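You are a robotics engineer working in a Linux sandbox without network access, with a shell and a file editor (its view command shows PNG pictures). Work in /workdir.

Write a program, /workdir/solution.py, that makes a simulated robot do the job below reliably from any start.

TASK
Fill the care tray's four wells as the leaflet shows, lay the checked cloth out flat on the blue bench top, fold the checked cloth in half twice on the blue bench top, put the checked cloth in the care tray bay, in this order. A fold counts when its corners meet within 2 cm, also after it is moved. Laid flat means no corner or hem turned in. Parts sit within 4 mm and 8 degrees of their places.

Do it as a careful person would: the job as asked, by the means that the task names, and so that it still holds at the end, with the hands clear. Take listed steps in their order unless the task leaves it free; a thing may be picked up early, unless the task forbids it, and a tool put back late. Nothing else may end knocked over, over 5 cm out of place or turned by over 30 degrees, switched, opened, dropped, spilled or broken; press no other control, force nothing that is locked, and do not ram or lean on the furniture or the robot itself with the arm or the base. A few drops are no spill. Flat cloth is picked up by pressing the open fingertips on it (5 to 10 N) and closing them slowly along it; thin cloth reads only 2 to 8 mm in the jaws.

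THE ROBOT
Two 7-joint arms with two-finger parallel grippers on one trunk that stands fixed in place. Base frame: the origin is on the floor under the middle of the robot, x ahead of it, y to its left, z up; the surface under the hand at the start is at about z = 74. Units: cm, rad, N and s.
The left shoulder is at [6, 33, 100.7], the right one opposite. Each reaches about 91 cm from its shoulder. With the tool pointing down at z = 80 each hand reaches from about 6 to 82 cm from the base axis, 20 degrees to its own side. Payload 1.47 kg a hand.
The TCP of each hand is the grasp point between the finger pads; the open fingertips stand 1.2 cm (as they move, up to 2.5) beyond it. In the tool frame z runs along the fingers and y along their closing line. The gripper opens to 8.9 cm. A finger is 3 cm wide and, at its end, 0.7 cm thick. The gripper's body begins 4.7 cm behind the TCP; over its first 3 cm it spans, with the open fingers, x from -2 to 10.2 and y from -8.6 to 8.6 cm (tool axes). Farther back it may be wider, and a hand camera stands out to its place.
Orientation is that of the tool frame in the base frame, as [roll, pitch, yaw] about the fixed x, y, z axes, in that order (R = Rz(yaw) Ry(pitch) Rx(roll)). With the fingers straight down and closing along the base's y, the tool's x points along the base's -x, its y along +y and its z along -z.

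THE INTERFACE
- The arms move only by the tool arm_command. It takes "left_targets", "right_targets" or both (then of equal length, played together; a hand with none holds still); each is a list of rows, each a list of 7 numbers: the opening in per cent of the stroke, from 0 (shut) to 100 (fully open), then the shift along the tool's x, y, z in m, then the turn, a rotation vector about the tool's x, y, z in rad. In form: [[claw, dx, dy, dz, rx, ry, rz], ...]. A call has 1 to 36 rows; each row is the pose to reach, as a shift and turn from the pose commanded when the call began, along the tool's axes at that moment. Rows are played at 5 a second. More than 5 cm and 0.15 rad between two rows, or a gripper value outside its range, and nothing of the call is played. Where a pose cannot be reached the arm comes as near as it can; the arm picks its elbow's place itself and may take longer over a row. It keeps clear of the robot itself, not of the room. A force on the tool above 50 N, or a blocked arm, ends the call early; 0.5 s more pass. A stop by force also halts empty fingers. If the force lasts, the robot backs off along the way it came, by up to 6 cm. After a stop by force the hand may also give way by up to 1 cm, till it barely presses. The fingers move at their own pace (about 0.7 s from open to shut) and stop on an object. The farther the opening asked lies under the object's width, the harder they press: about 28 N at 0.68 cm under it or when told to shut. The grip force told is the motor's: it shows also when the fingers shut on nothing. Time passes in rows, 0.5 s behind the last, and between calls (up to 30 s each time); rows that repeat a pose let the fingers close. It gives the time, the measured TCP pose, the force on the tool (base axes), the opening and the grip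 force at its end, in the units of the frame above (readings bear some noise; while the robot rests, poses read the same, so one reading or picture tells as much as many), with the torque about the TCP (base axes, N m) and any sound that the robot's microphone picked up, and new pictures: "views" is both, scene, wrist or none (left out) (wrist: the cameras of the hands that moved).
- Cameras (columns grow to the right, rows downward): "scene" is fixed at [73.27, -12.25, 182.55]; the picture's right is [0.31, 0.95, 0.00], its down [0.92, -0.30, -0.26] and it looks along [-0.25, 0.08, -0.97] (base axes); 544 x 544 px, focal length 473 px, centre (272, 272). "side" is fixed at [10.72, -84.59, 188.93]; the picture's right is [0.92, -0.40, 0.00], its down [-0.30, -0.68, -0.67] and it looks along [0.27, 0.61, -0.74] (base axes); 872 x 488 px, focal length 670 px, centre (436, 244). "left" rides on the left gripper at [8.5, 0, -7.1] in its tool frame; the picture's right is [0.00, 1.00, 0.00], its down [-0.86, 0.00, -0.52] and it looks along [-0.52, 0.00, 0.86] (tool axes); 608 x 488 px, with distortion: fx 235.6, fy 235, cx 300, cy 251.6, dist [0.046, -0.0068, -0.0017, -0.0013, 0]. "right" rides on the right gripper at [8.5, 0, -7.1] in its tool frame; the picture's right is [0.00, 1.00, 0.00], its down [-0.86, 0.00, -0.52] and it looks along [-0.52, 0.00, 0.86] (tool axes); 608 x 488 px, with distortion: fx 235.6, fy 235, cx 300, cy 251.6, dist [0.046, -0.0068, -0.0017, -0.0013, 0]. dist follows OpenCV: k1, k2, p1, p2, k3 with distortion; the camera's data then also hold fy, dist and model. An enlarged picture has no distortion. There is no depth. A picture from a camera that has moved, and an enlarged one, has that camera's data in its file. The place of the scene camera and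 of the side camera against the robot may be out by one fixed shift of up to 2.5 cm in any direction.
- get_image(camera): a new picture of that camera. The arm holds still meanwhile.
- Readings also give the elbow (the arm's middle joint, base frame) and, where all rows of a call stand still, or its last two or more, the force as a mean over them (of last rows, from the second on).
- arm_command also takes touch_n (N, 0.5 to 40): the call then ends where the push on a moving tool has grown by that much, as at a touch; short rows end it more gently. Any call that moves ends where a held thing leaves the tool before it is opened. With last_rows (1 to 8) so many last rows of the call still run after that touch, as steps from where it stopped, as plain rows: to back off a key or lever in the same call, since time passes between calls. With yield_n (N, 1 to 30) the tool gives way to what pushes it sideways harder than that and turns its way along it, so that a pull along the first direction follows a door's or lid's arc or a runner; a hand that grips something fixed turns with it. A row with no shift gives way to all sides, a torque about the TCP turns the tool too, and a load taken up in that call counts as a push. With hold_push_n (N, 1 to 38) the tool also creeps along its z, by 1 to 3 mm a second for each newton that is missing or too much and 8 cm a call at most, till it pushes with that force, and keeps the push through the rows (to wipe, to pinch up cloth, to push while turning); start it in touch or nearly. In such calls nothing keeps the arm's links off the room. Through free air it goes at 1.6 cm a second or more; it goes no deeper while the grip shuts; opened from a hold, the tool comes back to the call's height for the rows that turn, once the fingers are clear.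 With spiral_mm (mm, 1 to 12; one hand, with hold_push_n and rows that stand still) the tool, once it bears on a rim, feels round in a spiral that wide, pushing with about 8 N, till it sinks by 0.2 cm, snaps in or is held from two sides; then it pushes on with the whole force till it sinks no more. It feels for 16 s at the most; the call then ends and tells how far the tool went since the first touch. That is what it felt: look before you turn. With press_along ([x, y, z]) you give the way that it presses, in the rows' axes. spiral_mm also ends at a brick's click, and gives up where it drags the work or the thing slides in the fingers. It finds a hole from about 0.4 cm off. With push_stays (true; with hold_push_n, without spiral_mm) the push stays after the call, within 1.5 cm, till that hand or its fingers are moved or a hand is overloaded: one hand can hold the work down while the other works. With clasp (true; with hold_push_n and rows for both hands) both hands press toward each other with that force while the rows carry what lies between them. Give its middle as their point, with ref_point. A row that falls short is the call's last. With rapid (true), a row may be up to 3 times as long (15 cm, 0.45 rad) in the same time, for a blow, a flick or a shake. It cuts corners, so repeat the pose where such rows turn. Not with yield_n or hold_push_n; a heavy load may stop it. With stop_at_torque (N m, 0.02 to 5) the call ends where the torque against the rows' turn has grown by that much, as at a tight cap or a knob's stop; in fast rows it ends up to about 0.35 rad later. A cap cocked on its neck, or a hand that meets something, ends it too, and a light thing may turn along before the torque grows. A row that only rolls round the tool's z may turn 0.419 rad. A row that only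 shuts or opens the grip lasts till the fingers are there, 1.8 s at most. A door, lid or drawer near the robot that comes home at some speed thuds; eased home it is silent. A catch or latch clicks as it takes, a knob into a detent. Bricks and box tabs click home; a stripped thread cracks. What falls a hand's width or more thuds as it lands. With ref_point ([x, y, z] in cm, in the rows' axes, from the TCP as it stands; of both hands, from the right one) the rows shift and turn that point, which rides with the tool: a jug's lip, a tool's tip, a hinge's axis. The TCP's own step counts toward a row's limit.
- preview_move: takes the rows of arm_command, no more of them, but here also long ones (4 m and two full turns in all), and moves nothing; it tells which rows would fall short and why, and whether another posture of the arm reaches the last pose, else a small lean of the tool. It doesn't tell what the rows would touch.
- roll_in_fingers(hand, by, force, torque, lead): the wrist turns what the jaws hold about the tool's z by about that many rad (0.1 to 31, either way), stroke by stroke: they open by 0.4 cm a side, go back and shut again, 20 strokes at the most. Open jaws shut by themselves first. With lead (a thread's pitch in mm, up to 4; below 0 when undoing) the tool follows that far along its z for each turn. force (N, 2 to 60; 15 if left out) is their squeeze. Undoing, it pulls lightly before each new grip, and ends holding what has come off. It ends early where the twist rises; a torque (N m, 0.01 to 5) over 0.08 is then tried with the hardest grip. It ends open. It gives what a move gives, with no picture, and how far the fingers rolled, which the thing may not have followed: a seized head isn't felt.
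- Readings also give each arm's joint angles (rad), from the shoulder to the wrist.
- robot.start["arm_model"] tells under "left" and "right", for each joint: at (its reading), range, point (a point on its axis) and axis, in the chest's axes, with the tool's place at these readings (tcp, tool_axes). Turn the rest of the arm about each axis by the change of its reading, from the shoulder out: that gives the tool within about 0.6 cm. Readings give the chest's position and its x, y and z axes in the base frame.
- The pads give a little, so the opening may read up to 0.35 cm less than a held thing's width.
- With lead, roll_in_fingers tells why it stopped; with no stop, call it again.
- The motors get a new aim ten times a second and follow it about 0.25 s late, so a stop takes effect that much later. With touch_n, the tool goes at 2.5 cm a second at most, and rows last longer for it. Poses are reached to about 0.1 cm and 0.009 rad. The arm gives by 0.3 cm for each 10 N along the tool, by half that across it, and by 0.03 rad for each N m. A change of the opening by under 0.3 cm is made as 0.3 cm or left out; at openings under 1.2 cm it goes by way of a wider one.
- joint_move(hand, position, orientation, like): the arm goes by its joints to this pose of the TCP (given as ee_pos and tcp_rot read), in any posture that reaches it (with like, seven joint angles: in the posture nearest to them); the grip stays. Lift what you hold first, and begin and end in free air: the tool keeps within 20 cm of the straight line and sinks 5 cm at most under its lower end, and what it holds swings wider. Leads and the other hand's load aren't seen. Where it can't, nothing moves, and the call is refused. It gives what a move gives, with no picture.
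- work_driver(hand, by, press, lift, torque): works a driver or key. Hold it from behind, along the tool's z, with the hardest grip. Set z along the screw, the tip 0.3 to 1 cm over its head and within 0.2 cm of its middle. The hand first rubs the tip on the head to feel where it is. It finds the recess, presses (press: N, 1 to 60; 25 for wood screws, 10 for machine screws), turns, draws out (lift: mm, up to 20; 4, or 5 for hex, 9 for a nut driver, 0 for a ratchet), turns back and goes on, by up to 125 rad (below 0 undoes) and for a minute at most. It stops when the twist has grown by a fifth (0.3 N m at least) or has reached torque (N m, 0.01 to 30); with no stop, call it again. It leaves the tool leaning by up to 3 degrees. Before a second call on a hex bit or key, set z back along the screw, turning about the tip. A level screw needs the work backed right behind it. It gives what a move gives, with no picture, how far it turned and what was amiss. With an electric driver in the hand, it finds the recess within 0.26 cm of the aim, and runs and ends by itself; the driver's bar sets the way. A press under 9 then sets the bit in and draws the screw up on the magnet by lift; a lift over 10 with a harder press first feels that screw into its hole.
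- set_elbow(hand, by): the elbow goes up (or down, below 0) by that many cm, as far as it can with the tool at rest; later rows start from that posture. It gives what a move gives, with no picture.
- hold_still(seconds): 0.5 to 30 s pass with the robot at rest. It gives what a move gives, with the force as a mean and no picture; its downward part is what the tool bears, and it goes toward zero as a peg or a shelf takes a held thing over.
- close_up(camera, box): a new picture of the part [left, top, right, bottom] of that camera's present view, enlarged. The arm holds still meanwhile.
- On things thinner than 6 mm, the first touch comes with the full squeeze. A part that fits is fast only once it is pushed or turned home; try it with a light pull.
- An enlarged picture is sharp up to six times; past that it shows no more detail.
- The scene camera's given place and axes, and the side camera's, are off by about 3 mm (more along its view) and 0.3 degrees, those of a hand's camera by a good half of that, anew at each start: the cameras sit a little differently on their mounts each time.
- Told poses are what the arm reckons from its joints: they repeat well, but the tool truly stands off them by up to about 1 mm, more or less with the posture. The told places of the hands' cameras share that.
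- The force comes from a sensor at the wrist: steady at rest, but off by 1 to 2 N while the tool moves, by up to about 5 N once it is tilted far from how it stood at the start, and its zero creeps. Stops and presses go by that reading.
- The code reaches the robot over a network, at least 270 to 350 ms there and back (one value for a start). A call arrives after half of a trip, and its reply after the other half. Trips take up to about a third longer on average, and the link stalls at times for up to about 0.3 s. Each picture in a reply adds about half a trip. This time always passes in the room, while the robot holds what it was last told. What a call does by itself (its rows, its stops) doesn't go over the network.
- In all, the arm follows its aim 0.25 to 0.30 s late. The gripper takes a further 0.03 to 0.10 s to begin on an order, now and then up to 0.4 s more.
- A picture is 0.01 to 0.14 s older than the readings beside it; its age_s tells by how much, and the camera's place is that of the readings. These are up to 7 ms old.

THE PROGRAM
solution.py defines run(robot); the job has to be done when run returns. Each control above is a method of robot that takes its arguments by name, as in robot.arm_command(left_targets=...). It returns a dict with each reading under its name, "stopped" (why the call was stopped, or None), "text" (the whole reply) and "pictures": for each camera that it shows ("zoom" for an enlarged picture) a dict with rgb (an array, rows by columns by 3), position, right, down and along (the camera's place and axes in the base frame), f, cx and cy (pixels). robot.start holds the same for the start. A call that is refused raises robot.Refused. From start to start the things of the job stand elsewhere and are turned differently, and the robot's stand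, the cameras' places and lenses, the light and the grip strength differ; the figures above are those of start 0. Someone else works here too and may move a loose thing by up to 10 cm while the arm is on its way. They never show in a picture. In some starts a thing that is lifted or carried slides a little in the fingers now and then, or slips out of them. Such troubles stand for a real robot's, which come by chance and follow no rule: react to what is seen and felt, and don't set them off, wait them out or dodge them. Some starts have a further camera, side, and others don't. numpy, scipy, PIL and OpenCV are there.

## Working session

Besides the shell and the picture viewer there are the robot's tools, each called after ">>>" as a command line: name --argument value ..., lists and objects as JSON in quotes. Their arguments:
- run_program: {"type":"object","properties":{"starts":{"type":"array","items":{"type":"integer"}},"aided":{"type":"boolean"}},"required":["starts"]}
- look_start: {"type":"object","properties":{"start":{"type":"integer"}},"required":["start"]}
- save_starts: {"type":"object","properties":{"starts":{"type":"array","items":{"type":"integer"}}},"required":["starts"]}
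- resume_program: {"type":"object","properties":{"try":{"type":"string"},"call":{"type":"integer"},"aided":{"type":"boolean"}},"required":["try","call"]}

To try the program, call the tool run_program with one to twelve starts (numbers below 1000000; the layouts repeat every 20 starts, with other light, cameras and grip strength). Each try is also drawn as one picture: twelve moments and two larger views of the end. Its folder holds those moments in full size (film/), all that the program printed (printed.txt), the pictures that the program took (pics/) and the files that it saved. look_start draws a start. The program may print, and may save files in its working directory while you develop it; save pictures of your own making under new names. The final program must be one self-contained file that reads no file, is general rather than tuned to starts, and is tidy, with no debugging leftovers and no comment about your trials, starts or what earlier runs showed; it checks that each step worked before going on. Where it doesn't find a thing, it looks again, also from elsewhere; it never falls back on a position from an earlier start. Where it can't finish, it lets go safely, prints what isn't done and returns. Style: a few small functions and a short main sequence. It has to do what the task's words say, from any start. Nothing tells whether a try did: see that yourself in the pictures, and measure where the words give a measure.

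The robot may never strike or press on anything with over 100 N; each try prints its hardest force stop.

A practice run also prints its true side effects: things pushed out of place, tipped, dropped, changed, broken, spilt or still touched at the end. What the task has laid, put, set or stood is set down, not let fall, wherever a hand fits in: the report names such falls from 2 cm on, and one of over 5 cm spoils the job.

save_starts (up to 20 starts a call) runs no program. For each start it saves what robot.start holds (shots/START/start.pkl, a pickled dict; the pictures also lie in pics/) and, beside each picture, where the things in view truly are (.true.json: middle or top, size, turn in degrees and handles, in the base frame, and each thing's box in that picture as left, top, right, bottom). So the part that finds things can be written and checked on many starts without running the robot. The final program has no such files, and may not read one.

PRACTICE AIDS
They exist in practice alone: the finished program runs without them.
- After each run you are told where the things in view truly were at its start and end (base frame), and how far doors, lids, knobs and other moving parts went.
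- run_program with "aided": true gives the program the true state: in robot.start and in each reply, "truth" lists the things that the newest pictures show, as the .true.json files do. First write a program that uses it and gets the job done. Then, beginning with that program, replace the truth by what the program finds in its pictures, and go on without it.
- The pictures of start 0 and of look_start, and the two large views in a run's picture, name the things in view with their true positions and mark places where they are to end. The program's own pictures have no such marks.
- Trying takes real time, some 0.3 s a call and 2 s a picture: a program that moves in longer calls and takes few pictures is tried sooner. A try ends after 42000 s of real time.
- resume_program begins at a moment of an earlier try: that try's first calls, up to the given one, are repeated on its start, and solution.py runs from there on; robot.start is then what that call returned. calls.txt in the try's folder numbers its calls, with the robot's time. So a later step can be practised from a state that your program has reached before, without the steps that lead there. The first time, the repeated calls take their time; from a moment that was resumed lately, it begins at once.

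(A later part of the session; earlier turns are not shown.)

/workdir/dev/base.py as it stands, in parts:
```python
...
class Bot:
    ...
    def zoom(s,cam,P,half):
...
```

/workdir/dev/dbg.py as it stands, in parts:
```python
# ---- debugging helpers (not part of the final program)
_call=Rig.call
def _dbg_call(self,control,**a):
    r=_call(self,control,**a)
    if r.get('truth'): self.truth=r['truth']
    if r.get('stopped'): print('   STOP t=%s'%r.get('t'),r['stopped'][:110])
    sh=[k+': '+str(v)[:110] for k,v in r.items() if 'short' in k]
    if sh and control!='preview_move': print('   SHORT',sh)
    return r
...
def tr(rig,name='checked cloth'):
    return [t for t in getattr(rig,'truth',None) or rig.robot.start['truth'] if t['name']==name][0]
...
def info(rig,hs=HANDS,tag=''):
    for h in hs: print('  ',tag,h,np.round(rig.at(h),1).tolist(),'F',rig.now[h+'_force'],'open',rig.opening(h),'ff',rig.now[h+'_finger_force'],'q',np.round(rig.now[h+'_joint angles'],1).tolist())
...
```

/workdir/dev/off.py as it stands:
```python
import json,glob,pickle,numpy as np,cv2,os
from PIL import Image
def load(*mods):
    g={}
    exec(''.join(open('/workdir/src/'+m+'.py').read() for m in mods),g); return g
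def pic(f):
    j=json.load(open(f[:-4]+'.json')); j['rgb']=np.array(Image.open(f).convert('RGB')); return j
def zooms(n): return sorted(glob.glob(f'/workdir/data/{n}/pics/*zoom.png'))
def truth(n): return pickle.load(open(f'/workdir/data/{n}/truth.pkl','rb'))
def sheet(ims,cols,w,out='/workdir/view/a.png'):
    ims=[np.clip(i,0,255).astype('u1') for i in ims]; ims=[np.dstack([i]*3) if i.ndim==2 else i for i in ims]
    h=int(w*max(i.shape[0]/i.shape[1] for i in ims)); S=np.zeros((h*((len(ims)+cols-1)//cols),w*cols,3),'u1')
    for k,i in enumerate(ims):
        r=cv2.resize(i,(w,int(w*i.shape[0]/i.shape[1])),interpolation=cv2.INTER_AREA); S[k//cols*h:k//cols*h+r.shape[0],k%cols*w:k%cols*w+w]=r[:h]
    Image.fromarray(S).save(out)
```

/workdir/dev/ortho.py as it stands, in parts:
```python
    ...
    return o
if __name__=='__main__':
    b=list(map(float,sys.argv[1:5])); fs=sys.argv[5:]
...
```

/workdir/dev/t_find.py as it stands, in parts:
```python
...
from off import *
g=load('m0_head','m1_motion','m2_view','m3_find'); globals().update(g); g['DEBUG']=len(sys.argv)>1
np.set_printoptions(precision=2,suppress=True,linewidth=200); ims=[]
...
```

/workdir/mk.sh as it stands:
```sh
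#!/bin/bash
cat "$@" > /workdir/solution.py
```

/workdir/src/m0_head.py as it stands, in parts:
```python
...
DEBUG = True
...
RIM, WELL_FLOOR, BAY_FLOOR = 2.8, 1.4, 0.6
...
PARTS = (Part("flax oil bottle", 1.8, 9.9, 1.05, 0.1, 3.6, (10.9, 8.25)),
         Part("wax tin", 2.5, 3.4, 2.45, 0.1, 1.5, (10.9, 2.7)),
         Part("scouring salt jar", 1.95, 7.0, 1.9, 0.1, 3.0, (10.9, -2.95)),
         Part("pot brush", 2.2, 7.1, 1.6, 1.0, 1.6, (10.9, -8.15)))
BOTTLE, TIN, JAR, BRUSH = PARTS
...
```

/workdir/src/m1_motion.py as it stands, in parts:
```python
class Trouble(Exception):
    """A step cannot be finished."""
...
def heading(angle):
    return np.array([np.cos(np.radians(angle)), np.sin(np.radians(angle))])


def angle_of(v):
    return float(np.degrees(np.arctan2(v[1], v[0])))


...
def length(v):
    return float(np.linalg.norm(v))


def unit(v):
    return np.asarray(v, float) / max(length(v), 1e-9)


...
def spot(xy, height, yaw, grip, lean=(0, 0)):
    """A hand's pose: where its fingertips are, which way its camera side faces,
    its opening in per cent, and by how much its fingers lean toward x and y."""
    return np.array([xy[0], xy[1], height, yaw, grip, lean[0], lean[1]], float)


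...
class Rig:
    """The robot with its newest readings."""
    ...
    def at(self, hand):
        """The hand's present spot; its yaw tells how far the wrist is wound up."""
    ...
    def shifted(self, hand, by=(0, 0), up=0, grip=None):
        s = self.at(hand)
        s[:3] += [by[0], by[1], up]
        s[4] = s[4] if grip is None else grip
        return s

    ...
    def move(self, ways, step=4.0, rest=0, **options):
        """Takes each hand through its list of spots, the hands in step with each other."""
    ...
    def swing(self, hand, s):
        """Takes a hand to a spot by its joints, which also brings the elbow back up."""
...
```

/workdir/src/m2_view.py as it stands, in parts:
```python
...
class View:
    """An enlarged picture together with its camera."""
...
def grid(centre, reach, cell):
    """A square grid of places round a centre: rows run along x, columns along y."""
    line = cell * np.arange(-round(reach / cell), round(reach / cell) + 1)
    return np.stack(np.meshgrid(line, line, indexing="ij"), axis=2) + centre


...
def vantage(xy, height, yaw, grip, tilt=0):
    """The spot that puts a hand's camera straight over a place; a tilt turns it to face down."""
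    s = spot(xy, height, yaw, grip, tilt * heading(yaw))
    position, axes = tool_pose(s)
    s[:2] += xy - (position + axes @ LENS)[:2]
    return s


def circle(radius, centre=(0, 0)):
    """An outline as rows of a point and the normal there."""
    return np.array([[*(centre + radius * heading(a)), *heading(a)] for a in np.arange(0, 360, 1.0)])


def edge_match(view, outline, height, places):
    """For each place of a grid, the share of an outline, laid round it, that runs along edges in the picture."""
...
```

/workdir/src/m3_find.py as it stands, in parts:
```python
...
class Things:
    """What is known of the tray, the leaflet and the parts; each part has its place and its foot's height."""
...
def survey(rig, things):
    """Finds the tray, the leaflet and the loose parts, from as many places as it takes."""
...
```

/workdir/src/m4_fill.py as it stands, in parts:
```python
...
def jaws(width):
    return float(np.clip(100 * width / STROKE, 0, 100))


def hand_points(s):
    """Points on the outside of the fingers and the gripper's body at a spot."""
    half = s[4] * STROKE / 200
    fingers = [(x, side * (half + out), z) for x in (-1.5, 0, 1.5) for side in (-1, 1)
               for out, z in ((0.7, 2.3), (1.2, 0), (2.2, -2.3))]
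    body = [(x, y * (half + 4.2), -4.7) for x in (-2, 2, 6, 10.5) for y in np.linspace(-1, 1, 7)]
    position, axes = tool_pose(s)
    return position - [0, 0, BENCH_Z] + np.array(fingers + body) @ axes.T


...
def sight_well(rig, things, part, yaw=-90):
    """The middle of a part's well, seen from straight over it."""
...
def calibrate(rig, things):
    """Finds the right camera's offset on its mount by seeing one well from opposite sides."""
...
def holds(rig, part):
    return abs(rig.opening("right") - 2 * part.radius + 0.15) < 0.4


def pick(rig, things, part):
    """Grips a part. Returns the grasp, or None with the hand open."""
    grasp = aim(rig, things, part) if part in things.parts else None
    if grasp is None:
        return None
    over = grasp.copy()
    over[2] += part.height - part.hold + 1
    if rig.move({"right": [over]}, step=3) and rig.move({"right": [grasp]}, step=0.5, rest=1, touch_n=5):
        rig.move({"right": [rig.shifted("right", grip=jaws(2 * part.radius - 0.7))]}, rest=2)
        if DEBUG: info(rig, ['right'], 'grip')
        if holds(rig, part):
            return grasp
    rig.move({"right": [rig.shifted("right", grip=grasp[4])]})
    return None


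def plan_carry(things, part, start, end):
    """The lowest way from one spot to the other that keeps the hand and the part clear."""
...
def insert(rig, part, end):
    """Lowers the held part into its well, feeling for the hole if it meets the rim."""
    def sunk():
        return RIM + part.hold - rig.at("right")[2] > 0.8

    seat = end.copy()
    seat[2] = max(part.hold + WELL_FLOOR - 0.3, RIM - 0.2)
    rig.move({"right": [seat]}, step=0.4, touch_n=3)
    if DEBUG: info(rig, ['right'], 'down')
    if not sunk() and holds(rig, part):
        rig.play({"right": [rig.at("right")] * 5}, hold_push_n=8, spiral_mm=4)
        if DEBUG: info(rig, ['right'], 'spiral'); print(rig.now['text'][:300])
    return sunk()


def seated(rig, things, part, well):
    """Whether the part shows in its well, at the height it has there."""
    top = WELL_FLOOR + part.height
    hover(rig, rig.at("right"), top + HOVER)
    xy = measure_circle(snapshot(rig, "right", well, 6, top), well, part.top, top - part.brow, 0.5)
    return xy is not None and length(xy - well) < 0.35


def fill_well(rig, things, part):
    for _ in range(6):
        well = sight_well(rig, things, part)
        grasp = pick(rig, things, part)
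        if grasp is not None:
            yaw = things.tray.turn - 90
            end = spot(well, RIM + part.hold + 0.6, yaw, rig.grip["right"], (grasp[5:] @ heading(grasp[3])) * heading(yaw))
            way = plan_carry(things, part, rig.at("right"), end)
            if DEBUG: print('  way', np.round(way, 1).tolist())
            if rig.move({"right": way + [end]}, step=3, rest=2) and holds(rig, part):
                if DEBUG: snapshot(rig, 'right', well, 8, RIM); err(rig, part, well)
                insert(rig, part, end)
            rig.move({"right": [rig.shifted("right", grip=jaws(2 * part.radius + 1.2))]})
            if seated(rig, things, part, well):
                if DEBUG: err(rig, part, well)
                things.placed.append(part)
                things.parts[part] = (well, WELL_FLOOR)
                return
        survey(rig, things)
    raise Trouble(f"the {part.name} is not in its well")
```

View /workdir/view/a.png

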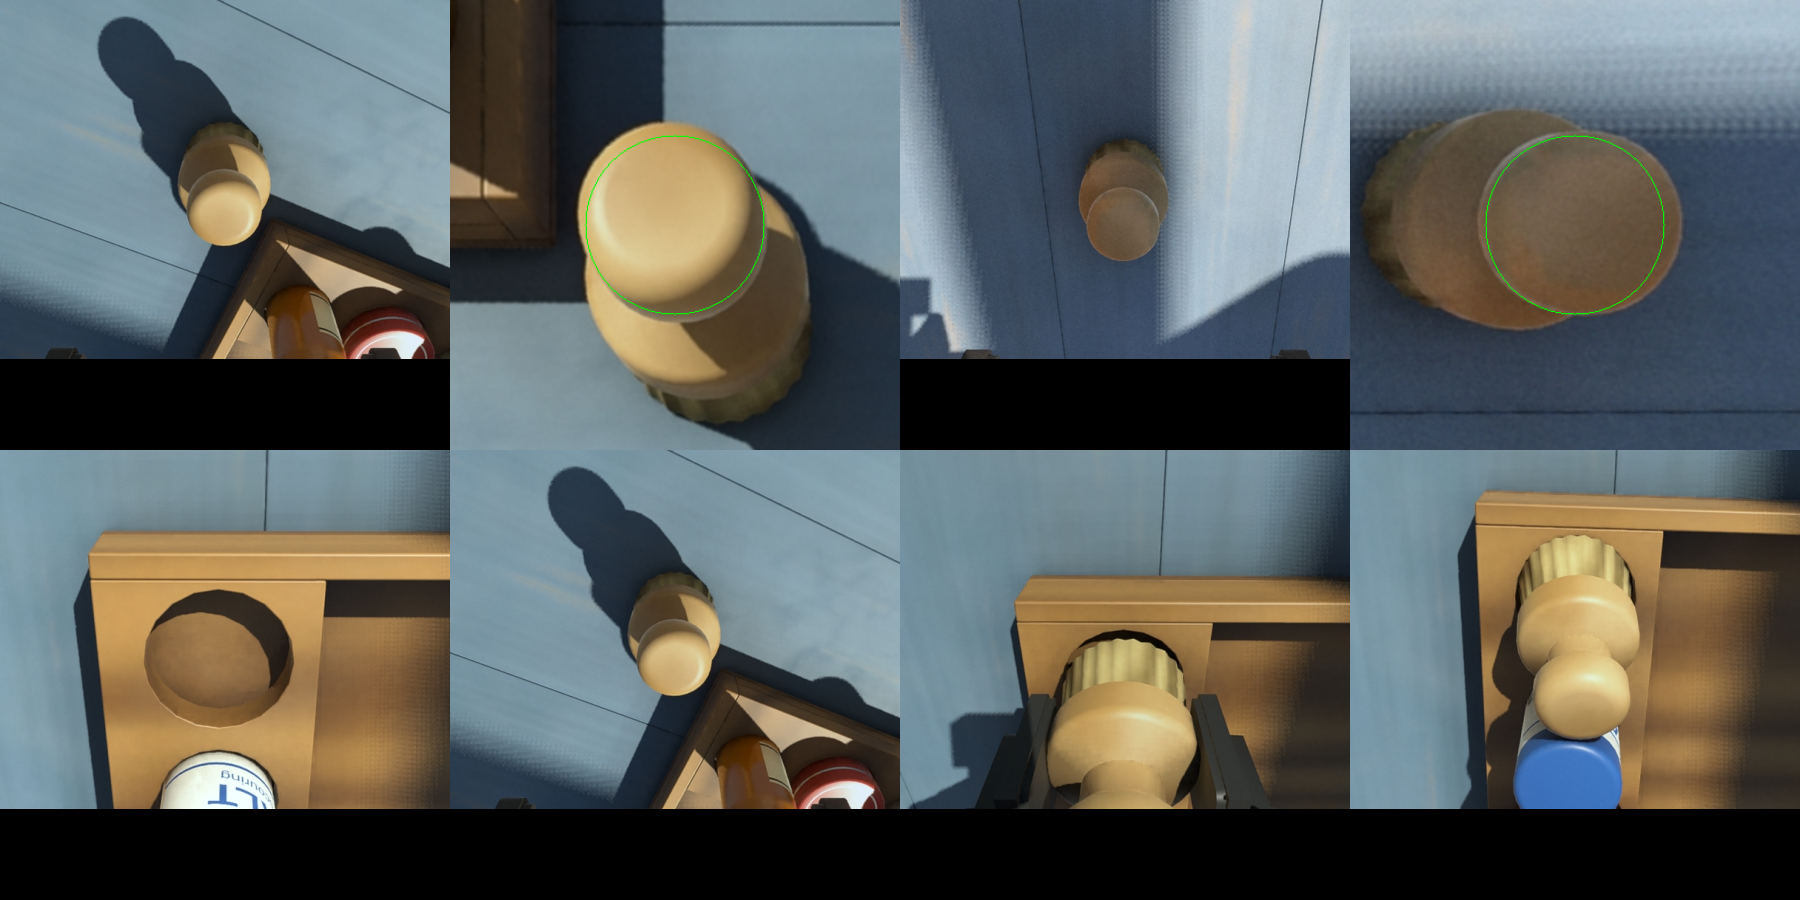

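```bash
cd /workdir; python3 - <<'E'
p='/workdir/src/m0_head.py'; s=open(p).read()
s=s.replace('1.6, 1.0, 1.6,','1.72, 0.7, 1.6,')
open(p,'w').write(s)
p='/workdir/src/m4_fill.py'; s=open(p).read()
s=s[:s.index('def fill_well')]+'''def grip_part(rig, part, closed):
    width = 2 * part.radius + (-0.7 if closed else 1.2)
    rig.move({"right": [rig.shifted("right", grip=jaws(width))]}, rest=2 * closed)
    return holds(rig, part)


def put_back(rig, things, part, grasp):
    """Stands the held part on the bench again, where it rights itself."""
    over = grasp + [0, 0, 1.5, 0, 0, 0, 0]
    over[4] = rig.grip["right"]
    rig.move({"right": plan_carry(things, part, rig.at("right"), over) + [over]}, step=3, rest=1)
    rig.move({"right": [rig.shifted("right", up=-2)]}, step=0.4, touch_n=3)
    grip_part(rig, part, False)


def place(rig, things, part, grasp, well):
    """Takes the held part to its well. True if it is seen to stand in there."""
    yaw = things.tray.turn - 90
    end = spot(well, RIM + part.hold + 0.6, yaw, rig.grip["right"], (grasp[5:] @ heading(grasp[3])) * heading(yaw))
    rig.move({"right": plan_carry(things, part, rig.at("right"), end) + [end]}, step=3, rest=2)
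    if DEBUG: err(rig, part, well)
    if holds(rig, part) and length(rig.at("right")[:3] - end[:3]) < 0.4 and insert(rig, part, end):
        grip_part(rig, part, False)
        left_at = rig.at("right")
        if seated(rig, things, part, well):
            return True
        rig.move({"right": [left_at]}, step=0.5, touch_n=5)
        grip_part(rig, part, True)
    if holds(rig, part):
        put_back(rig, things, part, grasp)
    else:
        grip_part(rig, part, False)
    return False


def fill_well(rig, things, part):
    for _ in range(6):
        well = sight_well(rig, things, part)
        grasp = pick(rig, things, part)
        if grasp is not None and place(rig, things, part, grasp, well):
            if DEBUG: err(rig, part, well)
            things.placed.append(part)
            things.parts[part] = (well, WELL_FLOOR)
            return
        if DEBUG: say('RETRY', part.name, rig.now['t'])
        survey(rig, things)
    raise Trouble(f"the {part.name} is not in its well")
'''
s=s.replace('''    if rig.move({"right": [over]}, step=3) and rig.move({"right": [grasp]}, step=0.5, rest=1, touch_n=5):
        rig.move({"right": [rig.shifted("right", grip=jaws(2 * part.radius - 0.7))]}, rest=2)
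        if DEBUG: info(rig, ['right'], 'grip')
        if holds(rig, part):
            return grasp
    rig.move({"right": [rig.shifted("right", grip=grasp[4])]})
    return None
''','''    if (rig.move({"right": [over]}, step=3) and rig.move({"right": [grasp]}, step=0.5, rest=1, touch_n=5)
            and grip_part(rig, part, True)):
        if DEBUG: info(rig, ['right'], 'grip')
        return grasp
    grip_part(rig, part, False)
    return None
''')
s=s.replace("; print(rig.now['text'][:300])","; say('SPIRAL', part.name)")
open(p,'w').write(s)
p='/workdir/dev/dbg.py'; s=open(p).read()
s=s.replace('_call=Rig.call','''import builtins
def print(*a):
    with open('log.txt','a') as f: builtins.print(*a,file=f)
def say(*a):
    print(*a); builtins.print(*a)
def err(rig,part,well):
    try:
        t=tr(rig,part.name); print('  TRUE',part.name,np.round(np.array(t['centre'][:2])-well,2),'foot',t['foot_top_z'][0],'tilt',t['tilt'],'t',rig.now['t'])
    except Exception as e: pass
_call=Rig.call
_n=[0]''')
s=s.replace("    r=_call(self,control,**a)\n","    _n[0]+=1; r=_call(self,control,**a)\n").replace("'   STOP t=%s'%r.get('t'),r['stopped'][:110]","'   STOP call %d t=%s'%(_n[0],r.get('t')),r['stopped'][:90]")
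open(p,'w').write(s)
E
cat > dev/f1.py <<'E'
def run(robot):
    rig=Rig(robot); things=Things()
    rig.swing('left',vantage(np.array([52,40.]),32,0,100,31))
    try:
        survey(rig,things); calibrate(rig,things)
        for part in PARTS: fill_well(rig,things,part)
    except Trouble as e: say('TROUBLE',e)
E
./mk.sh src/m[0-4]*.py dev/dbg.py dev/f1.py
```

```text
(no output)
```

>>> run_program --starts '[20,21,22,23,24,25,26,27,29,30]' --aided true

```text
start 20: the program ran to its end; ended at 436 s after 178 calls; force stops 0; side effects: none; picture: runs/034_start20/film.png
truly, at the start (base frame, cm): flax oil bottle middle [57.7, -36.8, 78.9], turned -12.0 degrees; wax tin middle [56.4, -3.4, 75.7], turned 177.0 degrees; scouring salt jar middle [47.9, -3.6, 77.5], turned -53.0 degrees; pot brush middle [53.1, -12.7, 77.5], turned 180.0 degrees; checked cloth middle [46.1, 40.6, 75.6], its own corners [[41.1, 45.5, 74.1], [33.6, 39.7, 74.9], [54.0, 40.8, 74.1], [52.5, 50.4, 74.1]], 29% lying open; blue bench top top [53.0, 5.0, 74.0], turned -90.0 degrees; care tray bay top [33.5, -28.0, 74.6], turned -90.0 degrees; care tray middle [36.6, -28.0, 75.4], turned -90.0 degrees; leaflet middle [75.8, -27.3, 87.3], turned -89.0 degrees
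truly, at the end (base frame, cm): flax oil bottle middle [47.5, -19.8, 80.3], turned -8.0 degrees; wax tin middle [47.5, -25.4, 77.1], turned 47.0 degrees; scouring salt jar middle [47.5, -30.9, 78.9], turned -58.0 degrees; pot brush middle [53.5, -13.1, 77.5], turned 175.0 degrees; checked cloth middle [46.1, 40.6, 75.6], its own corners [[41.1, 45.5, 74.1], [33.6, 39.7, 74.9], [54.0, 40.8, 74.1], [52.5, 50.4, 74.1]], 29% lying open; blue bench top top [53.0, 5.0, 74.0], turned -90.0 degrees; care tray bay top [33.5, -28.0, 74.6], turned -90.0 degrees; care tray middle [36.6, -28.0, 75.4], turned -90.0 degrees; leaflet middle [75.8, -27.3, 87.3], turned -89.0 degrees
RETRY pot brush 142.8
RETRY pot brush 199.6
RETRY pot brush 258.2
RETRY pot brush 315.9
RETRY pot brush 373.9
RETRY pot brush 429.9
TROUBLE the pot brush is not in its well

start 21: the program ran to its end; ended at 216 s after 130 calls; force stops 0; side effects: none; picture: runs/034_start21/film.png
truly, at the start (base frame, cm): flax oil bottle middle [58.6, -4.9, 78.9], turned -87.0 degrees; wax tin middle [47.1, -9.7, 75.7], turned -107.0 degrees; scouring salt jar middle [55.4, -44.1, 77.5], turned 109.0 degrees; pot brush middle [59.6, -28.4, 77.5], turned 105.0 degrees; checked cloth middle [46.2, 34.8, 75.7], its own corners [[42.7, 39.3, 74.1], [34.9, 35.6, 74.7], [52.8, 34.6, 74.7], [55.0, 43.1, 74.1]], 28% lying open; blue bench top top [53.0, 5.0, 74.0], turned -90.0 degrees; care tray bay top [33.5, -28.0, 74.6], turned -90.0 degrees; care tray middle [36.6, -28.0, 75.4], turned -90.0 degrees; leaflet middle [75.9, -28.8, 87.3], turned -90.0 degrees
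truly, at the end (base frame, cm): flax oil bottle middle [47.5, -19.7, 80.3], turned -85.0 degrees; wax tin middle [47.6, -25.2, 77.1], turned 124.0 degrees; scouring salt jar middle [47.5, -30.9, 78.9], turned 111.0 degrees; pot brush middle [59.6, -28.4, 77.5], turned 105.0 degrees; checked cloth middle [46.2, 34.8, 75.7], its own corners [[42.7, 39.3, 74.1], [34.9, 35.6, 74.7], [52.8, 34.6, 74.7], [55.0, 43.1, 74.1]], 28% lying open; blue bench top top [53.0, 5.0, 74.0], turned -90.0 degrees; care tray bay top [33.5, -28.0, 74.6], turned -90.0 degrees; care tray middle [36.6, -28.0, 75.4], turned -90.0 degrees; leaflet middle [75.9, -28.8, 87.3], turned -90.0 degrees
RETRY pot brush 104.8
RETRY pot brush 125.7
RETRY pot brush 146.1
RETRY pot brush 167.0
RETRY pot brush 188.6
RETRY pot brush 209.0
TROUBLE the pot brush is not in its well

start 22: the program ran to its end; ended at 259 s after 138 calls; force stops 0; side effects: none; picture: runs/034_start22/film.png
truly, at the start (base frame, cm): flax oil bottle middle [59.7, -39.8, 78.9], turned 18.0 degrees; wax tin middle [56.9, 8.3, 75.7], turned 19.0 degrees; scouring salt jar middle [65.5, -24.8, 77.5], turned 177.0 degrees; pot brush middle [59.8, -3.4, 77.5], turned -91.0 degrees; checked cloth middle [58.6, 44.3, 75.7], its own corners [[53.2, 51.0, 74.1], [46.3, 44.6, 75.2], [68.2, 44.4, 74.1], [64.5, 54.7, 74.1]], 28% lying open; blue bench top top [63.0, 10.0, 74.0], turned -90.0 degrees; care tray bay top [43.5, -23.0, 74.6], turned -90.0 degrees; care tray middle [46.6, -23.0, 75.4], turned -90.0 degrees
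truly, at the end (base frame, cm): flax oil bottle middle [57.5, -14.8, 80.3], turned 15.0 degrees; wax tin middle [57.5, -20.2, 77.1], turned -70.0 degrees; scouring salt jar middle [57.5, -25.9, 78.9], turned -120.0 degrees; pot brush middle [59.7, -3.3, 77.5], turned -91.0 degrees; checked cloth middle [58.6, 44.3, 75.7], its own corners [[53.2, 51.0, 74.1], [46.3, 44.6, 75.2], [68.2, 44.4, 74.1], [64.5, 54.7, 74.1]], 28% lying open; blue bench top top [63.0, 10.0, 74.0], turned -90.0 degrees; care tray bay top [43.5, -23.0, 74.6], turned -90.0 degrees; care tray middle [46.6, -23.0, 75.4], turned -90.0 degrees; leaflet middle [82.7, -29.0, 87.3], turned -92.0 degrees
RETRY pot brush 106.4
RETRY pot brush 130.9
RETRY pot brush 153.4
RETRY pot brush 176.3
RETRY pot brush 230.6
RETRY pot brush 253.0
TROUBLE the pot brush is not in its well

start 23: the program ran to its end; ended at 246 s after 143 calls; force stops 0; side effects: none; picture: runs/034_start23/film.png
truly, at the start (base frame, cm): flax oil bottle middle [66.1, -22.9, 78.9], turned -64.0 degrees; wax tin middle [69.4, -8.2, 75.7], turned 157.0 degrees; scouring salt jar middle [65.4, -45.6, 77.5], turned -87.0 degrees; pot brush middle [64.6, -38.9, 77.5], turned -122.0 degrees; checked cloth middle [44.5, 33.4, 75.7], its own corners [[41.4, 37.7, 74.1], [33.1, 35.7, 74.9], [51.4, 32.4, 74.1], [55.0, 39.3, 74.1]], 27% lying open; blue bench top top [58.0, 0.0, 74.0], turned -90.0 degrees; care tray bay top [38.5, -33.0, 74.6], turned -90.0 degrees
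truly, at the end (base frame, cm): flax oil bottle middle [52.5, -24.7, 80.3], turned -62.0 degrees; wax tin middle [52.5, -30.3, 77.1], turned 36.0 degrees; scouring salt jar middle [52.5, -35.9, 78.9], turned -86.0 degrees; pot brush middle [64.6, -38.9, 77.5], turned -122.0 degrees; checked cloth middle [44.5, 33.4, 75.7], its own corners [[41.4, 37.7, 74.1], [33.1, 35.7, 74.9], [51.4, 32.4, 74.1], [55.0, 39.3, 74.1]], 27% lying open; blue bench top top [58.0, 0.0, 74.0], turned -90.0 degrees; care tray bay top [38.5, -33.0, 74.6], turned -90.0 degrees; care tray middle [41.6, -33.0, 75.4], turned -90.0 degrees; leaflet middle [80.8, -37.1, 87.3], turned -91.0 degrees
RETRY flax oil bottle 38.0
RETRY pot brush 133.5
RETRY pot brush 154.5
RETRY pot brush 175.2
RETRY pot brush 197.8
RETRY pot brush 218.7
RETRY pot brush 239.2
TROUBLE the pot brush is not in its well

start 24: the program ran to its end; ended at 151 s after 72 calls; force stops 0; side effects: none; picture: runs/034_start24/film.png
truly, at the start (base frame, cm): flax oil bottle middle [72.6, -37.0, 78.9], turned 89.0 degrees; wax tin middle [75.0, -29.1, 75.7], turned 40.0 degrees; scouring salt jar middle [75.0, -15.7, 77.5], turned -99.0 degrees; pot brush middle [58.3, 4.4, 77.5], turned -80.0 degrees; checked cloth middle [55.7, 42.4, 75.8], its own corners [[52.4, 47.2, 74.1], [45.4, 43.4, 75.5], [62.3, 42.5, 74.1], [67.7, 47.9, 74.4]], 25% lying open; blue bench top top [68.0, 10.0, 74.0], turned -90.0 degrees; care tray bay top [48.6, -23.0, 74.6], turned -90.0 degrees; pizza box lid flap middle [55.0, -94.4, 74.1], turned to 0.0 degrees (shut 90.0, open 0.0)
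truly, at the end (base frame, cm): flax oil bottle middle [62.5, -14.6, 80.3], turned 93.0 degrees; wax tin middle [62.5, -20.2, 77.1], turned 77.0 degrees; scouring salt jar middle [62.5, -25.8, 78.9], turned -62.0 degrees; pot brush middle [62.5, -31.1, 78.9], turned -75.0 degrees; checked cloth middle [55.7, 42.4, 75.8], its own corners [[52.4, 47.2, 74.1], [45.4, 43.4, 75.5], [62.3, 42.5, 74.1], [67.7, 47.9, 74.4]], 25% lying open; blue bench top top [68.0, 10.0, 74.0], turned -90.0 degrees; care tray bay top [48.6, -23.0, 74.6], turned -90.0 degrees; care tray middle [51.6, -23.0, 75.4], turned -90.0 degrees; leaflet middle [90.9, -20.0, 87.3], turned -90.0 degrees
truly, parts that move: pizza box lid flap turns from 90 (shut) to 0 (open) degrees: 0 at the start, 0 to 0 on the way, 0 at the end
RETRY scouring salt jar 85.1

start 25: the program ran to its end; ended at 243 s after 124 calls; force stops 0; side effects: none; picture: runs/034_start25/film.png
truly, at the start (base frame, cm): flax oil bottle middle [76.1, -35.3, 78.9], turned -162.0 degrees; wax tin middle [69.3, -23.1, 75.7], turned -96.0 degrees; scouring salt jar middle [61.2, -20.7, 77.5], turned -159.0 degrees; pot brush middle [75.3, -47.6, 77.5], turned -82.0 degrees; checked cloth middle [62.7, 27.3, 75.7], its own corners [[57.9, 33.8, 74.1], [50.0, 25.6, 74.9], [71.4, 27.6, 74.1], [69.3, 39.1, 74.1]], 31% lying open; blue bench top top [68.0, -10.0, 74.0], turned -90.0 degrees; care tray bay top [48.5, -43.0, 74.6], turned -90.0 degrees; care tray middle [51.6, -43.0, 75.4], turned -90.0 degrees
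truly, at the end (base frame, cm): flax oil bottle middle [62.4, -34.7, 80.3], turned -160.0 degrees; wax tin middle [62.5, -40.3, 77.1], turned -126.0 degrees; scouring salt jar middle [73.7, -15.0, 76.0], turned 56.0 degrees; pot brush middle [75.3, -47.6, 77.5], turned -82.0 degrees; checked cloth middle [62.7, 27.3, 75.7], its own corners [[57.9, 33.8, 74.1], [50.0, 25.6, 74.9], [71.4, 27.6, 74.1], [69.3, 39.1, 74.1]], 31% lying open; blue bench top top [68.0, -10.0, 74.0], turned -90.0 degrees; care tray bay top [48.5, -43.0, 74.6], turned -90.0 degrees
RETRY scouring salt jar 85.4
RETRY scouring salt jar 113.4
RETRY scouring salt jar 140.6
RETRY scouring salt jar 167.6
RETRY scouring salt jar 193.8
RETRY scouring salt jar 221.1
TROUBLE the scouring salt jar is not in its well

start 26: the program ran to its end; ended at 251 s after 143 calls; force stops 0; side effects: none; picture: runs/034_start26/film.png
truly, at the start (base frame, cm): flax oil bottle middle [63.5, -37.0, 78.9], turned -154.0 degrees; wax tin middle [52.9, -11.5, 75.7], turned -103.0 degrees; scouring salt jar middle [65.8, -28.6, 77.5], turned -156.0 degrees; pot brush middle [60.6, -2.4, 77.5], turned -149.0 degrees; checked cloth middle [50.9, 31.3, 75.4], its own corners [[45.5, 31.2, 74.1], [42.0, 23.6, 74.7], [55.5, 34.8, 74.1], [51.1, 44.0, 74.1]], 30% lying open; blue bench top top [58.0, 0.0, 74.0], turned -90.0 degrees; care tray bay top [38.5, -33.0, 74.6], turned -90.0 degrees; care tray middle [41.6, -33.0, 75.4], turned -90.0 degrees; leaflet middle [80.6, -32.2, 87.3], turned -89.0 degrees
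truly, at the end (base frame, cm): flax oil bottle middle [52.5, -24.8, 80.3], turned -152.0 degrees; wax tin middle [52.5, -30.2, 77.1], turned -163.0 degrees; scouring salt jar middle [52.5, -36.0, 78.9], turned -111.0 degrees; pot brush middle [60.6, -2.4, 77.5], turned -149.0 degrees; checked cloth middle [50.9, 31.3, 75.4], its own corners [[45.5, 31.2, 74.1], [42.0, 23.6, 74.7], [55.5, 34.8, 74.1], [51.1, 44.0, 74.1]], 30% lying open; blue bench top top [58.0, 0.0, 74.0], turned -90.0 degrees; care tray bay top [38.5, -33.0, 74.6], turned -90.0 degrees; care tray middle [41.6, -33.0, 75.4], turned -90.0 degrees; leaflet middle [80.6, -32.2, 87.3], turned -89.0 degrees
RETRY wax tin 59.3
RETRY pot brush 127.2
RETRY pot brush 149.8
RETRY pot brush 173.9
RETRY pot brush 198.1
RETRY pot brush 221.5
RETRY pot brush 243.3
TROUBLE the pot brush is not in its well

start 27: the program ran to its end; ended at 469 s after 191 calls; force stops 0; side effects: none; picture: runs/034_start27/film.png
truly, at the start (base frame, cm): flax oil bottle middle [65.0, -30.2, 78.9], turned -162.0 degrees; wax tin middle [63.6, -40.9, 75.7], turned 57.0 degrees; scouring salt jar middle [52.6, -4.7, 77.5], turned -157.0 degrees; pot brush middle [49.8, -15.9, 77.5], turned -45.0 degrees; checked cloth middle [51.6, 28.5, 75.7], its own corners [[46.4, 29.5, 74.1], [41.1, 23.2, 75.3], [57.6, 31.5, 74.1], [52.1, 39.7, 74.1]], 27% lying open; blue bench top top [58.0, 0.0, 74.0], turned -90.0 degrees; care tray bay top [38.5, -33.0, 74.6], turned -90.0 degrees; care tray middle [41.6, -33.0, 75.4], turned -90.0 degrees
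truly, at the end (base frame, cm): flax oil bottle middle [52.5, -24.7, 80.3], turned -114.0 degrees; wax tin middle [52.5, -30.1, 77.1], turned 111.0 degrees; scouring salt jar middle [52.5, -35.9, 78.9], turned -158.0 degrees; pot brush middle [50.0, -15.4, 77.5], turned -29.0 degrees; checked cloth middle [51.6, 28.5, 75.7], its own corners [[46.4, 29.5, 74.1], [41.1, 23.2, 75.3], [57.6, 31.5, 74.1], [52.1, 39.7, 74.1]], 27% lying open; blue bench top top [58.0, 0.0, 74.0], turned -90.0 degrees; care tray bay top [38.5, -33.0, 74.6], turned -90.0 degrees; care tray middle [41.6, -33.0, 75.4], turned -90.0 degrees; leaflet middle [79.2, -27.6, 87.3], turned -88.0 degrees
RETRY wax tin 57.9
RETRY pot brush 163.6
RETRY pot brush 224.0
RETRY pot brush 283.6
RETRY pot brush 343.1
RETRY pot brush 403.6
RETRY pot brush 462.7
TROUBLE the pot brush is not in its well

start 29: the program ran to its end; ended at 236 s after 130 calls; force stops 0; side effects: none; picture: runs/034_start29/film.png
truly, at the start (base frame, cm): flax oil bottle middle [70.5, -28.9, 78.9], turned -106.0 degrees; wax tin middle [72.2, -10.5, 75.7], turned -6.0 degrees; scouring salt jar middle [61.4, -11.1, 77.5], turned -177.0 degrees; pot brush middle [69.2, -43.8, 77.5], turned 105.0 degrees; checked cloth middle [55.7, 36.2, 75.7], its own corners [[48.5, 40.3, 74.1], [44.8, 31.4, 75.0], [59.8, 41.4, 77.7], [57.6, 47.1, 74.1]], 23% lying open; blue bench top top [68.0, 5.0, 74.0], turned -90.0 degrees; care tray bay top [48.5, -28.0, 74.6], turned -90.0 degrees; care tray middle [51.6, -28.0, 75.4], turned -90.0 degrees; leaflet middle [88.2, -21.2, 87.3], turned -90.0 degrees
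truly, at the end (base frame, cm): flax oil bottle middle [62.5, -19.9, 80.3], turned -39.0 degrees; wax tin middle [62.4, -25.4, 77.1], turned 149.0 degrees; scouring salt jar middle [62.5, -31.0, 78.9], turned 32.0 degrees; pot brush middle [69.2, -43.8, 77.5], turned 105.0 degrees; checked cloth middle [55.7, 36.2, 75.7], its own corners [[48.5, 40.3, 74.1], [44.8, 31.4, 75.0], [59.8, 41.4, 77.7], [57.6, 47.1, 74.1]], 23% lying open; blue bench top top [68.0, 5.0, 74.0], turned -90.0 degrees; care tray bay top [48.5, -28.0, 74.6], turned -90.0 degrees; care tray middle [51.6, -28.0, 75.4], turned -90.0 degrees
RETRY pot brush 118.8
RETRY pot brush 140.2
RETRY pot brush 161.0
RETRY pot brush 183.9
RETRY pot brush 207.2
RETRY pot brush 227.8
TROUBLE the pot brush is not in its well

start 30: the program ran to its end; ended at 223 s after 130 calls; force stops 0; side effects: none; picture: runs/034_start30/film.png
truly, at the start (base frame, cm): flax oil bottle middle [71.7, -32.0, 78.9], turned 9.0 degrees; wax tin middle [76.9, -11.2, 75.7], turned -89.0 degrees; scouring salt jar middle [66.7, -9.6, 77.5], turned 69.0 degrees; pot brush middle [56.8, -16.6, 77.5], turned 94.0 degrees; checked cloth middle [61.8, 29.6, 75.7], its own corners [[56.7, 32.2, 74.1], [50.5, 26.9, 75.0], [67.8, 32.3, 74.4], [66.9, 39.3, 74.1]], 26% lying open; blue bench top top [68.0, -5.0, 74.0], turned -90.0 degrees; care tray bay top [48.5, -38.0, 74.6], turned -90.0 degrees; care tray middle [51.6, -38.0, 75.4], turned -90.0 degrees
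truly, at the end (base frame, cm): flax oil bottle middle [62.5, -29.7, 80.3], turned 8.0 degrees; wax tin middle [62.5, -35.3, 77.1], turned -35.0 degrees; scouring salt jar middle [62.5, -40.9, 78.9], turned 68.0 degrees; pot brush middle [56.8, -16.6, 77.5], turned 94.0 degrees; checked cloth middle [61.8, 29.6, 75.7], its own corners [[56.7, 32.2, 74.1], [50.5, 26.9, 75.0], [67.8, 32.3, 74.4], [66.9, 39.3, 74.1]], 26% lying open; blue bench top top [68.0, -5.0, 74.0], turned -90.0 degrees; care tray bay top [48.5, -38.0, 74.6], turned -90.0 degrees; care tray middle [51.6, -38.0, 75.4], turned -90.0 degrees
RETRY pot brush 102.3
RETRY pot brush 125.9
RETRY pot brush 147.7
RETRY pot brush 171.1
RETRY pot brush 193.6
RETRY pot brush 216.0
TROUBLE the pot brush is not in its well
```

```bash
cd /workdir; for n in 20 21 22; do echo == $n; grep -n -A22 -m1 'TRUE scouring salt jar.*75.4' runs/034_start$n/log.txt | cut -c1-150 | tail -16; done; for n in 23 24 25 26 27; do echo == $n; grep -B7 -A7 -m1 RETRY runs/034_start$n/log.txt | cut -c1-150; done
```

```text
== 20
41-   down right [47.4, -36.3, 3.0, -90.1, 41.7, 0.1, -0.2] F [0.2, 0.2, 0.4] open 4.36 ff 21.3 q [0.6, 0.2, -0.7, 2.4, 0.2, 0.6, 1.4]
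42-   circle [ 47.39 -36.33] 0.46
43-   STOP call 63 t=141.5 stopped in row 5 (right hand): the force on the tool changed by as much as was asked; the 
44-RETRY pot brush 142.8
45-   find pot brush [ 53.1 -13.2] 0.86
46-   circle [ 47.44 -36.27] 0.93
47-   find pot brush [ 53.5 -12.7] 0.8
48-   circle [ 53.21 -12.88] 0.66
49-   grip right [53.1, -12.9, 1.6, 22.5, 41.7, -0.0, 0.0] F [0.7, 0.0, -0.1] open 4.36 ff 20.6 q [0.2, 0.4, 0.2, 2.1, -0.2, 0.7, 0.1]
50-  TRUE pot brush [ 0.06 -0.03] foot 77.4 tilt 0 t 174.2
51-   STOP call 77 t=176.5 stopped in row 6 (right hand): the force on the tool changed by as much as was asked; the 
52-   down right [47.5, -36.3, 2.9, -90.3, 41.7, 0.1, -0.3] F [0.8, 0.6, 0.2] open 4.36 ff 21.3 q [0.1, 0.1, -0.2, 2.4, 0.0, 0.6, 1.5]
53-   circle [ 47.43 -36.49] 0.45
54-   STOP call 85 t=198.4 stopped in row 5 (right hand): the force on the tool changed by as much as was asked; the 
55-RETRY pot brush 199.6
56-   find pot brush [ 53.1 -13.5] 0.86
== 21
41-   circle [ 59.38 -30.66] 0.42
42-   find pot brush [ 59.6 -30. ] 0.98
43-   circle [ 59.42 -30.67] 0.42
44-RETRY pot brush 104.8
45-   find pot brush [ 59.1 -28.4] 0.89
46-   circle [ 47.55 -36.2 ] 0.94
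47-   find pot brush [ 59.5 -29.8] 0.95
48-   circle [ 59.36 -30.3 ] 0.44
49-   find pot brush [ 59.5 -30. ] 0.97
50-   circle [ 59.4  -30.67] 0.43
51-   find pot brush [ 59.6 -30. ] 0.96
52-   circle [ 59.42 -30.69] 0.42
53-   find pot brush [ 59.5 -30. ] 0.97
54-   circle [ 59.38 -30.68] 0.43
55-RETRY pot brush 125.7
56-   find pot brush [ 59.1 -28.4] 0.89
== 22
41-   circle [61.74 -4.47] 0.39
42-   find pot brush [61.2 -4.1] 0.9
43-   circle [61.7  -4.52] 0.38
44-RETRY pot brush 106.4
45-   find pot brush [59.7 -4. ] 0.89
46-   circle [ 57.41 -31.14] 0.94
47-   find pot brush [61.1 -3.7] 0.88
48-   circle [61.59 -3.82] 0.39
49-   find pot brush [61.2 -4.1] 0.9
50-   circle [61.71 -4.38] 0.39
51-   find pot brush [61.2 -4.1] 0.9
52-   circle [61.7  -4.46] 0.39
53-   find pot brush [61.2 -4.1] 0.9
54-   circle [61.7  -4.49] 0.39
55-RETRY pot brush 130.9
56-   find pot brush [59.6 -3.9] 0.87
== 23
  lens [-0.3   0.05  0.  ]
   circle [ 52.42 -24.7 ] 0.95
   find flax oil bottle [ 66.2 -22.8] 1.0
   circle [ 66.17 -22.85] 0.84
   grip right [66.2, -22.9, 3.7, -140.4, 32.7, 0.2, 0.4] F [0.2, -0.4, 0.5] open 3.55 ff 27.5 q [0.5, 0.7, -0.5, 1.6, 0.4, 0.9, 2.4]
   STOP call 15 t=36.7 stopped in row 4 (right hand): the held thing left the tool; the commanded pose is now the
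  TRUE flax oil bottle [11.58  2.  ] foot 73.8 tilt 18 t 36.7
RETRY flax oil bottle 38.0
   find wax tin [69.3 -8.5] 1.0
   find scouring salt jar [ 65.3 -45.3] 0.87
   find flax oil bottle [ 65.5 -22.5] 0.99
   find pot brush [ 64.4 -38.5] 0.9
   circle [ 52.44 -24.69] 0.95
   find flax oil bottle [ 65.7 -22.7] 0.99
   circle [ 65.61 -22.59] 0.84
== 24
  TRUE wax tin [0.04 0.06] foot 75.4 tilt 0 t 67.9
   circle [ 62.47 -25.92] 0.91
   find scouring salt jar [ 74.9 -15.8] 0.98
   circle [ 74.97 -15.77] 0.77
   grip right [75.0, -15.9, 3.0, -116.0, 36.0, 3.0, 0.8] F [0.2, 0.2, 0.1] open 3.89 ff 16.4 q [0.5, 1.1, -0.5, 1.0, 0.5, 1.1, 2.1]
   STOP call 41 t=83.7 stopped in row 6 (right hand): the held thing left the tool; the commanded pose is now the
  TRUE scouring salt jar [12.33  9.42] foot 74.0 tilt 0 t 83.7
RETRY scouring salt jar 85.1
   find scouring salt jar [ 74.6 -16.7] 0.99
   find pot brush [58.3  4.2] 0.99
   circle [ 62.48 -25.91] 0.92
   find scouring salt jar [ 74.7 -16.7] 0.98
   circle [ 74.75 -16.58] 0.78
   grip right [74.7, -16.6, 2.9, -126.8, 36.0, 1.9, 0.8] F [0.0, 0.0, 2.3] open 3.89 ff 16.3 q [0.3, 1.0, -0.1, 1.0, 0.1, 1.1, 2.4]
  TRUE scouring salt jar [-0.08  0.11] foot 77.2 tilt 1 t 116.2
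== 25
  TRUE wax tin [ 0.08 -0.1 ] foot 75.4 tilt 0 t 68.7
   circle [ 62.41 -45.86] 0.92
   find scouring salt jar [ 61.1 -20.7] 0.98
   circle [ 61.15 -20.74] 0.78
   grip right [61.2, -20.7, 3.1, -137.2, 36.0, 0.1, 0.0] F [0.1, -0.5, 0.2] open 3.89 ff 19.3 q [1.0, 0.8, -0.9, 1.8, 0.7, 0.9, 2.2]
   STOP call 41 t=84.1 stopped in row 7 (right hand): the held thing left the tool; the commanded pose is now the
  TRUE scouring salt jar [ 6.99 24.46] foot 73.4 tilt 90 t 84.1
RETRY scouring salt jar 85.4
   find scouring salt jar [ 73.2 -17.2] 0.13
   find pot brush [ 75.1 -47.5] 0.81
   find scouring salt jar [ 73.6 -18.4] 0.13
   find scouring salt jar [ 73.8 -15.5] 0.13
   find scouring salt jar [ 40.1 -29.9] 0.17
   find scouring salt jar [ 72.9 -14.4] 0.14
   circle [ 62.42 -45.88] 0.91
== 26
  TRUE flax oil bottle [ 0.05 -0.13] foot 75.4 tilt 0 t 44.5
   circle [ 52.45 -30.23] 0.92
   find wax tin [ 53.2 -11.6] 1.0
   circle [ 52.92 -11.55] 0.96
   grip right [52.9, -11.4, 1.5, -35.7, 48.4, 0.0, 0.4] F [0.2, 0.3, 0.2] open 4.9 ff 22.0 q [0.7, 0.4, -0.3, 2.1, 0.2, 0.7, 0.9]
   STOP call 28 t=58.0 stopped in row 5 (right hand): the held thing left the tool; the commanded pose is now the
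  TRUE wax tin [ 0.25 18.13] foot 74.0 tilt 0 t 58.0
RETRY wax tin 59.3
   find wax tin [ 52.9 -12. ] 1.0
   find scouring salt jar [ 65.7 -28.5] 0.96
   find pot brush [60.6 -2.8] 0.93
   circle [ 52.43 -30.23] 0.91
   find wax tin [ 53. -12.] 1.0
   circle [ 52.77 -12.05] 0.96
   grip right [52.8, -12.1, 1.5, -26.1, 48.4, 0.3, 0.3] F [-0.3, 0.2, 0.5] open 4.98 ff 21.4 q [0.2, 0.4, 0.2, 2.1, -0.2, 0.6, 1.0]
== 27
  TRUE flax oil bottle [0.08 0.04] foot 75.4 tilt 0 t 44.0
   circle [ 52.43 -30.28] 0.89
   find wax tin [ 63.4 -41.1] 1.0
   circle [ 63.52 -40.93] 0.92
   grip right [63.6, -40.9, 1.5, -137.3, 48.4, -0.0, -0.1] F [0.0, 0.0, 0.2] open 4.96 ff 22.3 q [0.3, 0.7, -0.5, 1.7, 0.4, 0.8, 2.0]
   STOP call 28 t=56.7 stopped in row 6 (right hand): the held thing left the tool; the commanded pose is now the
  TRUE wax tin [10.17 -9.92] foot 74.0 tilt 0 t 56.7
RETRY wax tin 57.9
   find wax tin [ 62.5 -40. ] 1.0
   find scouring salt jar [52.6 -5. ] 0.99
   find pot brush [ 49.9 -16.9] 1.0
   circle [ 52.4  -30.31] 0.9
   find wax tin [ 62.4 -40.3] 1.0
   circle [ 62.5  -40.25] 0.93
   grip right [62.4, -40.3, 1.4, -137.1, 48.4, -0.0, 0.2] F [0.0, 0.1, 0.2] open 4.96 ff 22.0 q [-0.1, 0.6, -0.1, 1.8, 0.1, 0.8, 2.2]
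```

```bash
cd /workdir
cat > dev/t_brush.py <<'E'
import sys,time,re; sys.path.insert(0,'/workdir/dev')
from off import *
g=load('m0_head','m1_motion','m2_view','m3_find'); globals().update(g); g['DEBUG']=False
def cases(part,run='034'):
    out=[]
    for d in sorted(glob.glob(f'/workdir/runs/{run}_start*')):
        n=int(d.split('start')[1]); xy=np.array(truth(n%20)[part.name]['centre'][:2])
        le=list(map(float,re.search(r'lens \[(.*)\]',open(d+'/log.txt').read()).group(1).split()))
        for f in sorted(glob.glob(d+'/pics/*zoom.png')):
            j=json.load(open(f[:-4]+'.json')); P=np.array(j['position']); off=P[:2]-xy
            if abs(length(off)-8.2)<1.5 and abs(P[2]-(93.5+part.height))<1.3 and np.array(j['along'][:2])@unit(off)<-0.4:
                yaw=angle_of(-np.array(j['along'][:2]))
                out.append((n,View(pic(f),np.r_[le[0]*heading(yaw)+le[1]*heading(yaw-90),0]),xy,yaw)); break
    return out
if __name__=='__main__':
    C=cases(BRUSH); print([c[0] for c in C])
    hs=np.arange(0,7.2,.3); rs=np.arange(1.2,2.45,.1)
    print('    ',' '.join('%4.1f'%r for r in rs))
    for h in hs: print('%4.1f'%h,' '.join('%4d'%(100*np.mean([edge_match(v,circle(r),h,grid(xy,.03,.03))[1,1] for n,v,xy,_ in C])) for r in rs))
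    fs=sorted(glob.glob('/workdir/runs/034_start25/pics/*zoom.png'))
    sheet([c[1].rgb[60:400,130:480] for c in C]+[pic(f)['rgb'] for f in fs[-8:-6]],6,320)
E
python3 dev/t_brush.py
```

```text
[20, 21, 22, 23, 24, 26, 27, 29, 30]
      1.2  1.3  1.4  1.5  1.6  1.7  1.8  1.9  2.0  2.1  2.2  2.3  2.4
 0.0    5    5    5    7    7    6    5    6   20   33   23    9    4
 0.3    5    6    4    4    9    7    6    6   12   30   30   13    6
 0.6    4    5    5    3    5   10    7    6    9   22   33   21    8
 0.9    0    3    4    4    3    8   11    9    9   16   30   28   13
 1.2   -3    0    2    4    4    4   11   12   10   14   24   30   20
 1.5   -4   -4    0    2    5    5    8   14   14   14   21   27   25
 1.8   -4   -4   -3    0    4    7    6   11   19   17   20   23   26
 2.1   -4   -4   -4   -2    2    6    8    9   18   24   21   23   24
 2.4   -3   -4   -3   -3    0    4    8   11   15   26   29   24   23
 2.7   -3   -2   -2   -2   -1    1    6   11   15   24   36   30   23
 3.0   -1   -2   -1   -1   -1    0    3    9   18   25   38   40   19
 3.3    0    0    0    0    0    0    1    6   16   30   41   41   18
 3.6    1    0    0    0    0    0    0    3   13   35   45   34   21
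 3.9    4    2    2    1    1    1    1    2   14   36   43   29   20
 4.2    8    5    4    3    2    2    2    5   17   32   37   32   23
 4.5   13   10    7    5    3    3    3   10   20   27   32   33   29
 4.8   14   16   12    8    6    5    7   14   22   25   30   33   32
 5.1   11   16   19   14    9    8   12   19   24   27   29   29   23
 5.4    8   14   20   23   15   13   19   25   28   29   24   15   10
 5.7    8   10   20   26   30   23   28   31   29   20    9    6    7
 6.0    9   10   18   30   42   44   36   28   15    4    3    5    6
 6.3   11   13   20   38   55   57   34    8    2    2    3    4    4
 6.6   14   20   29   51   62   44   18    5    2    2    2    3    4
 6.9   22   31   48   55   40   19   14   12    4    2    2    2    3
```

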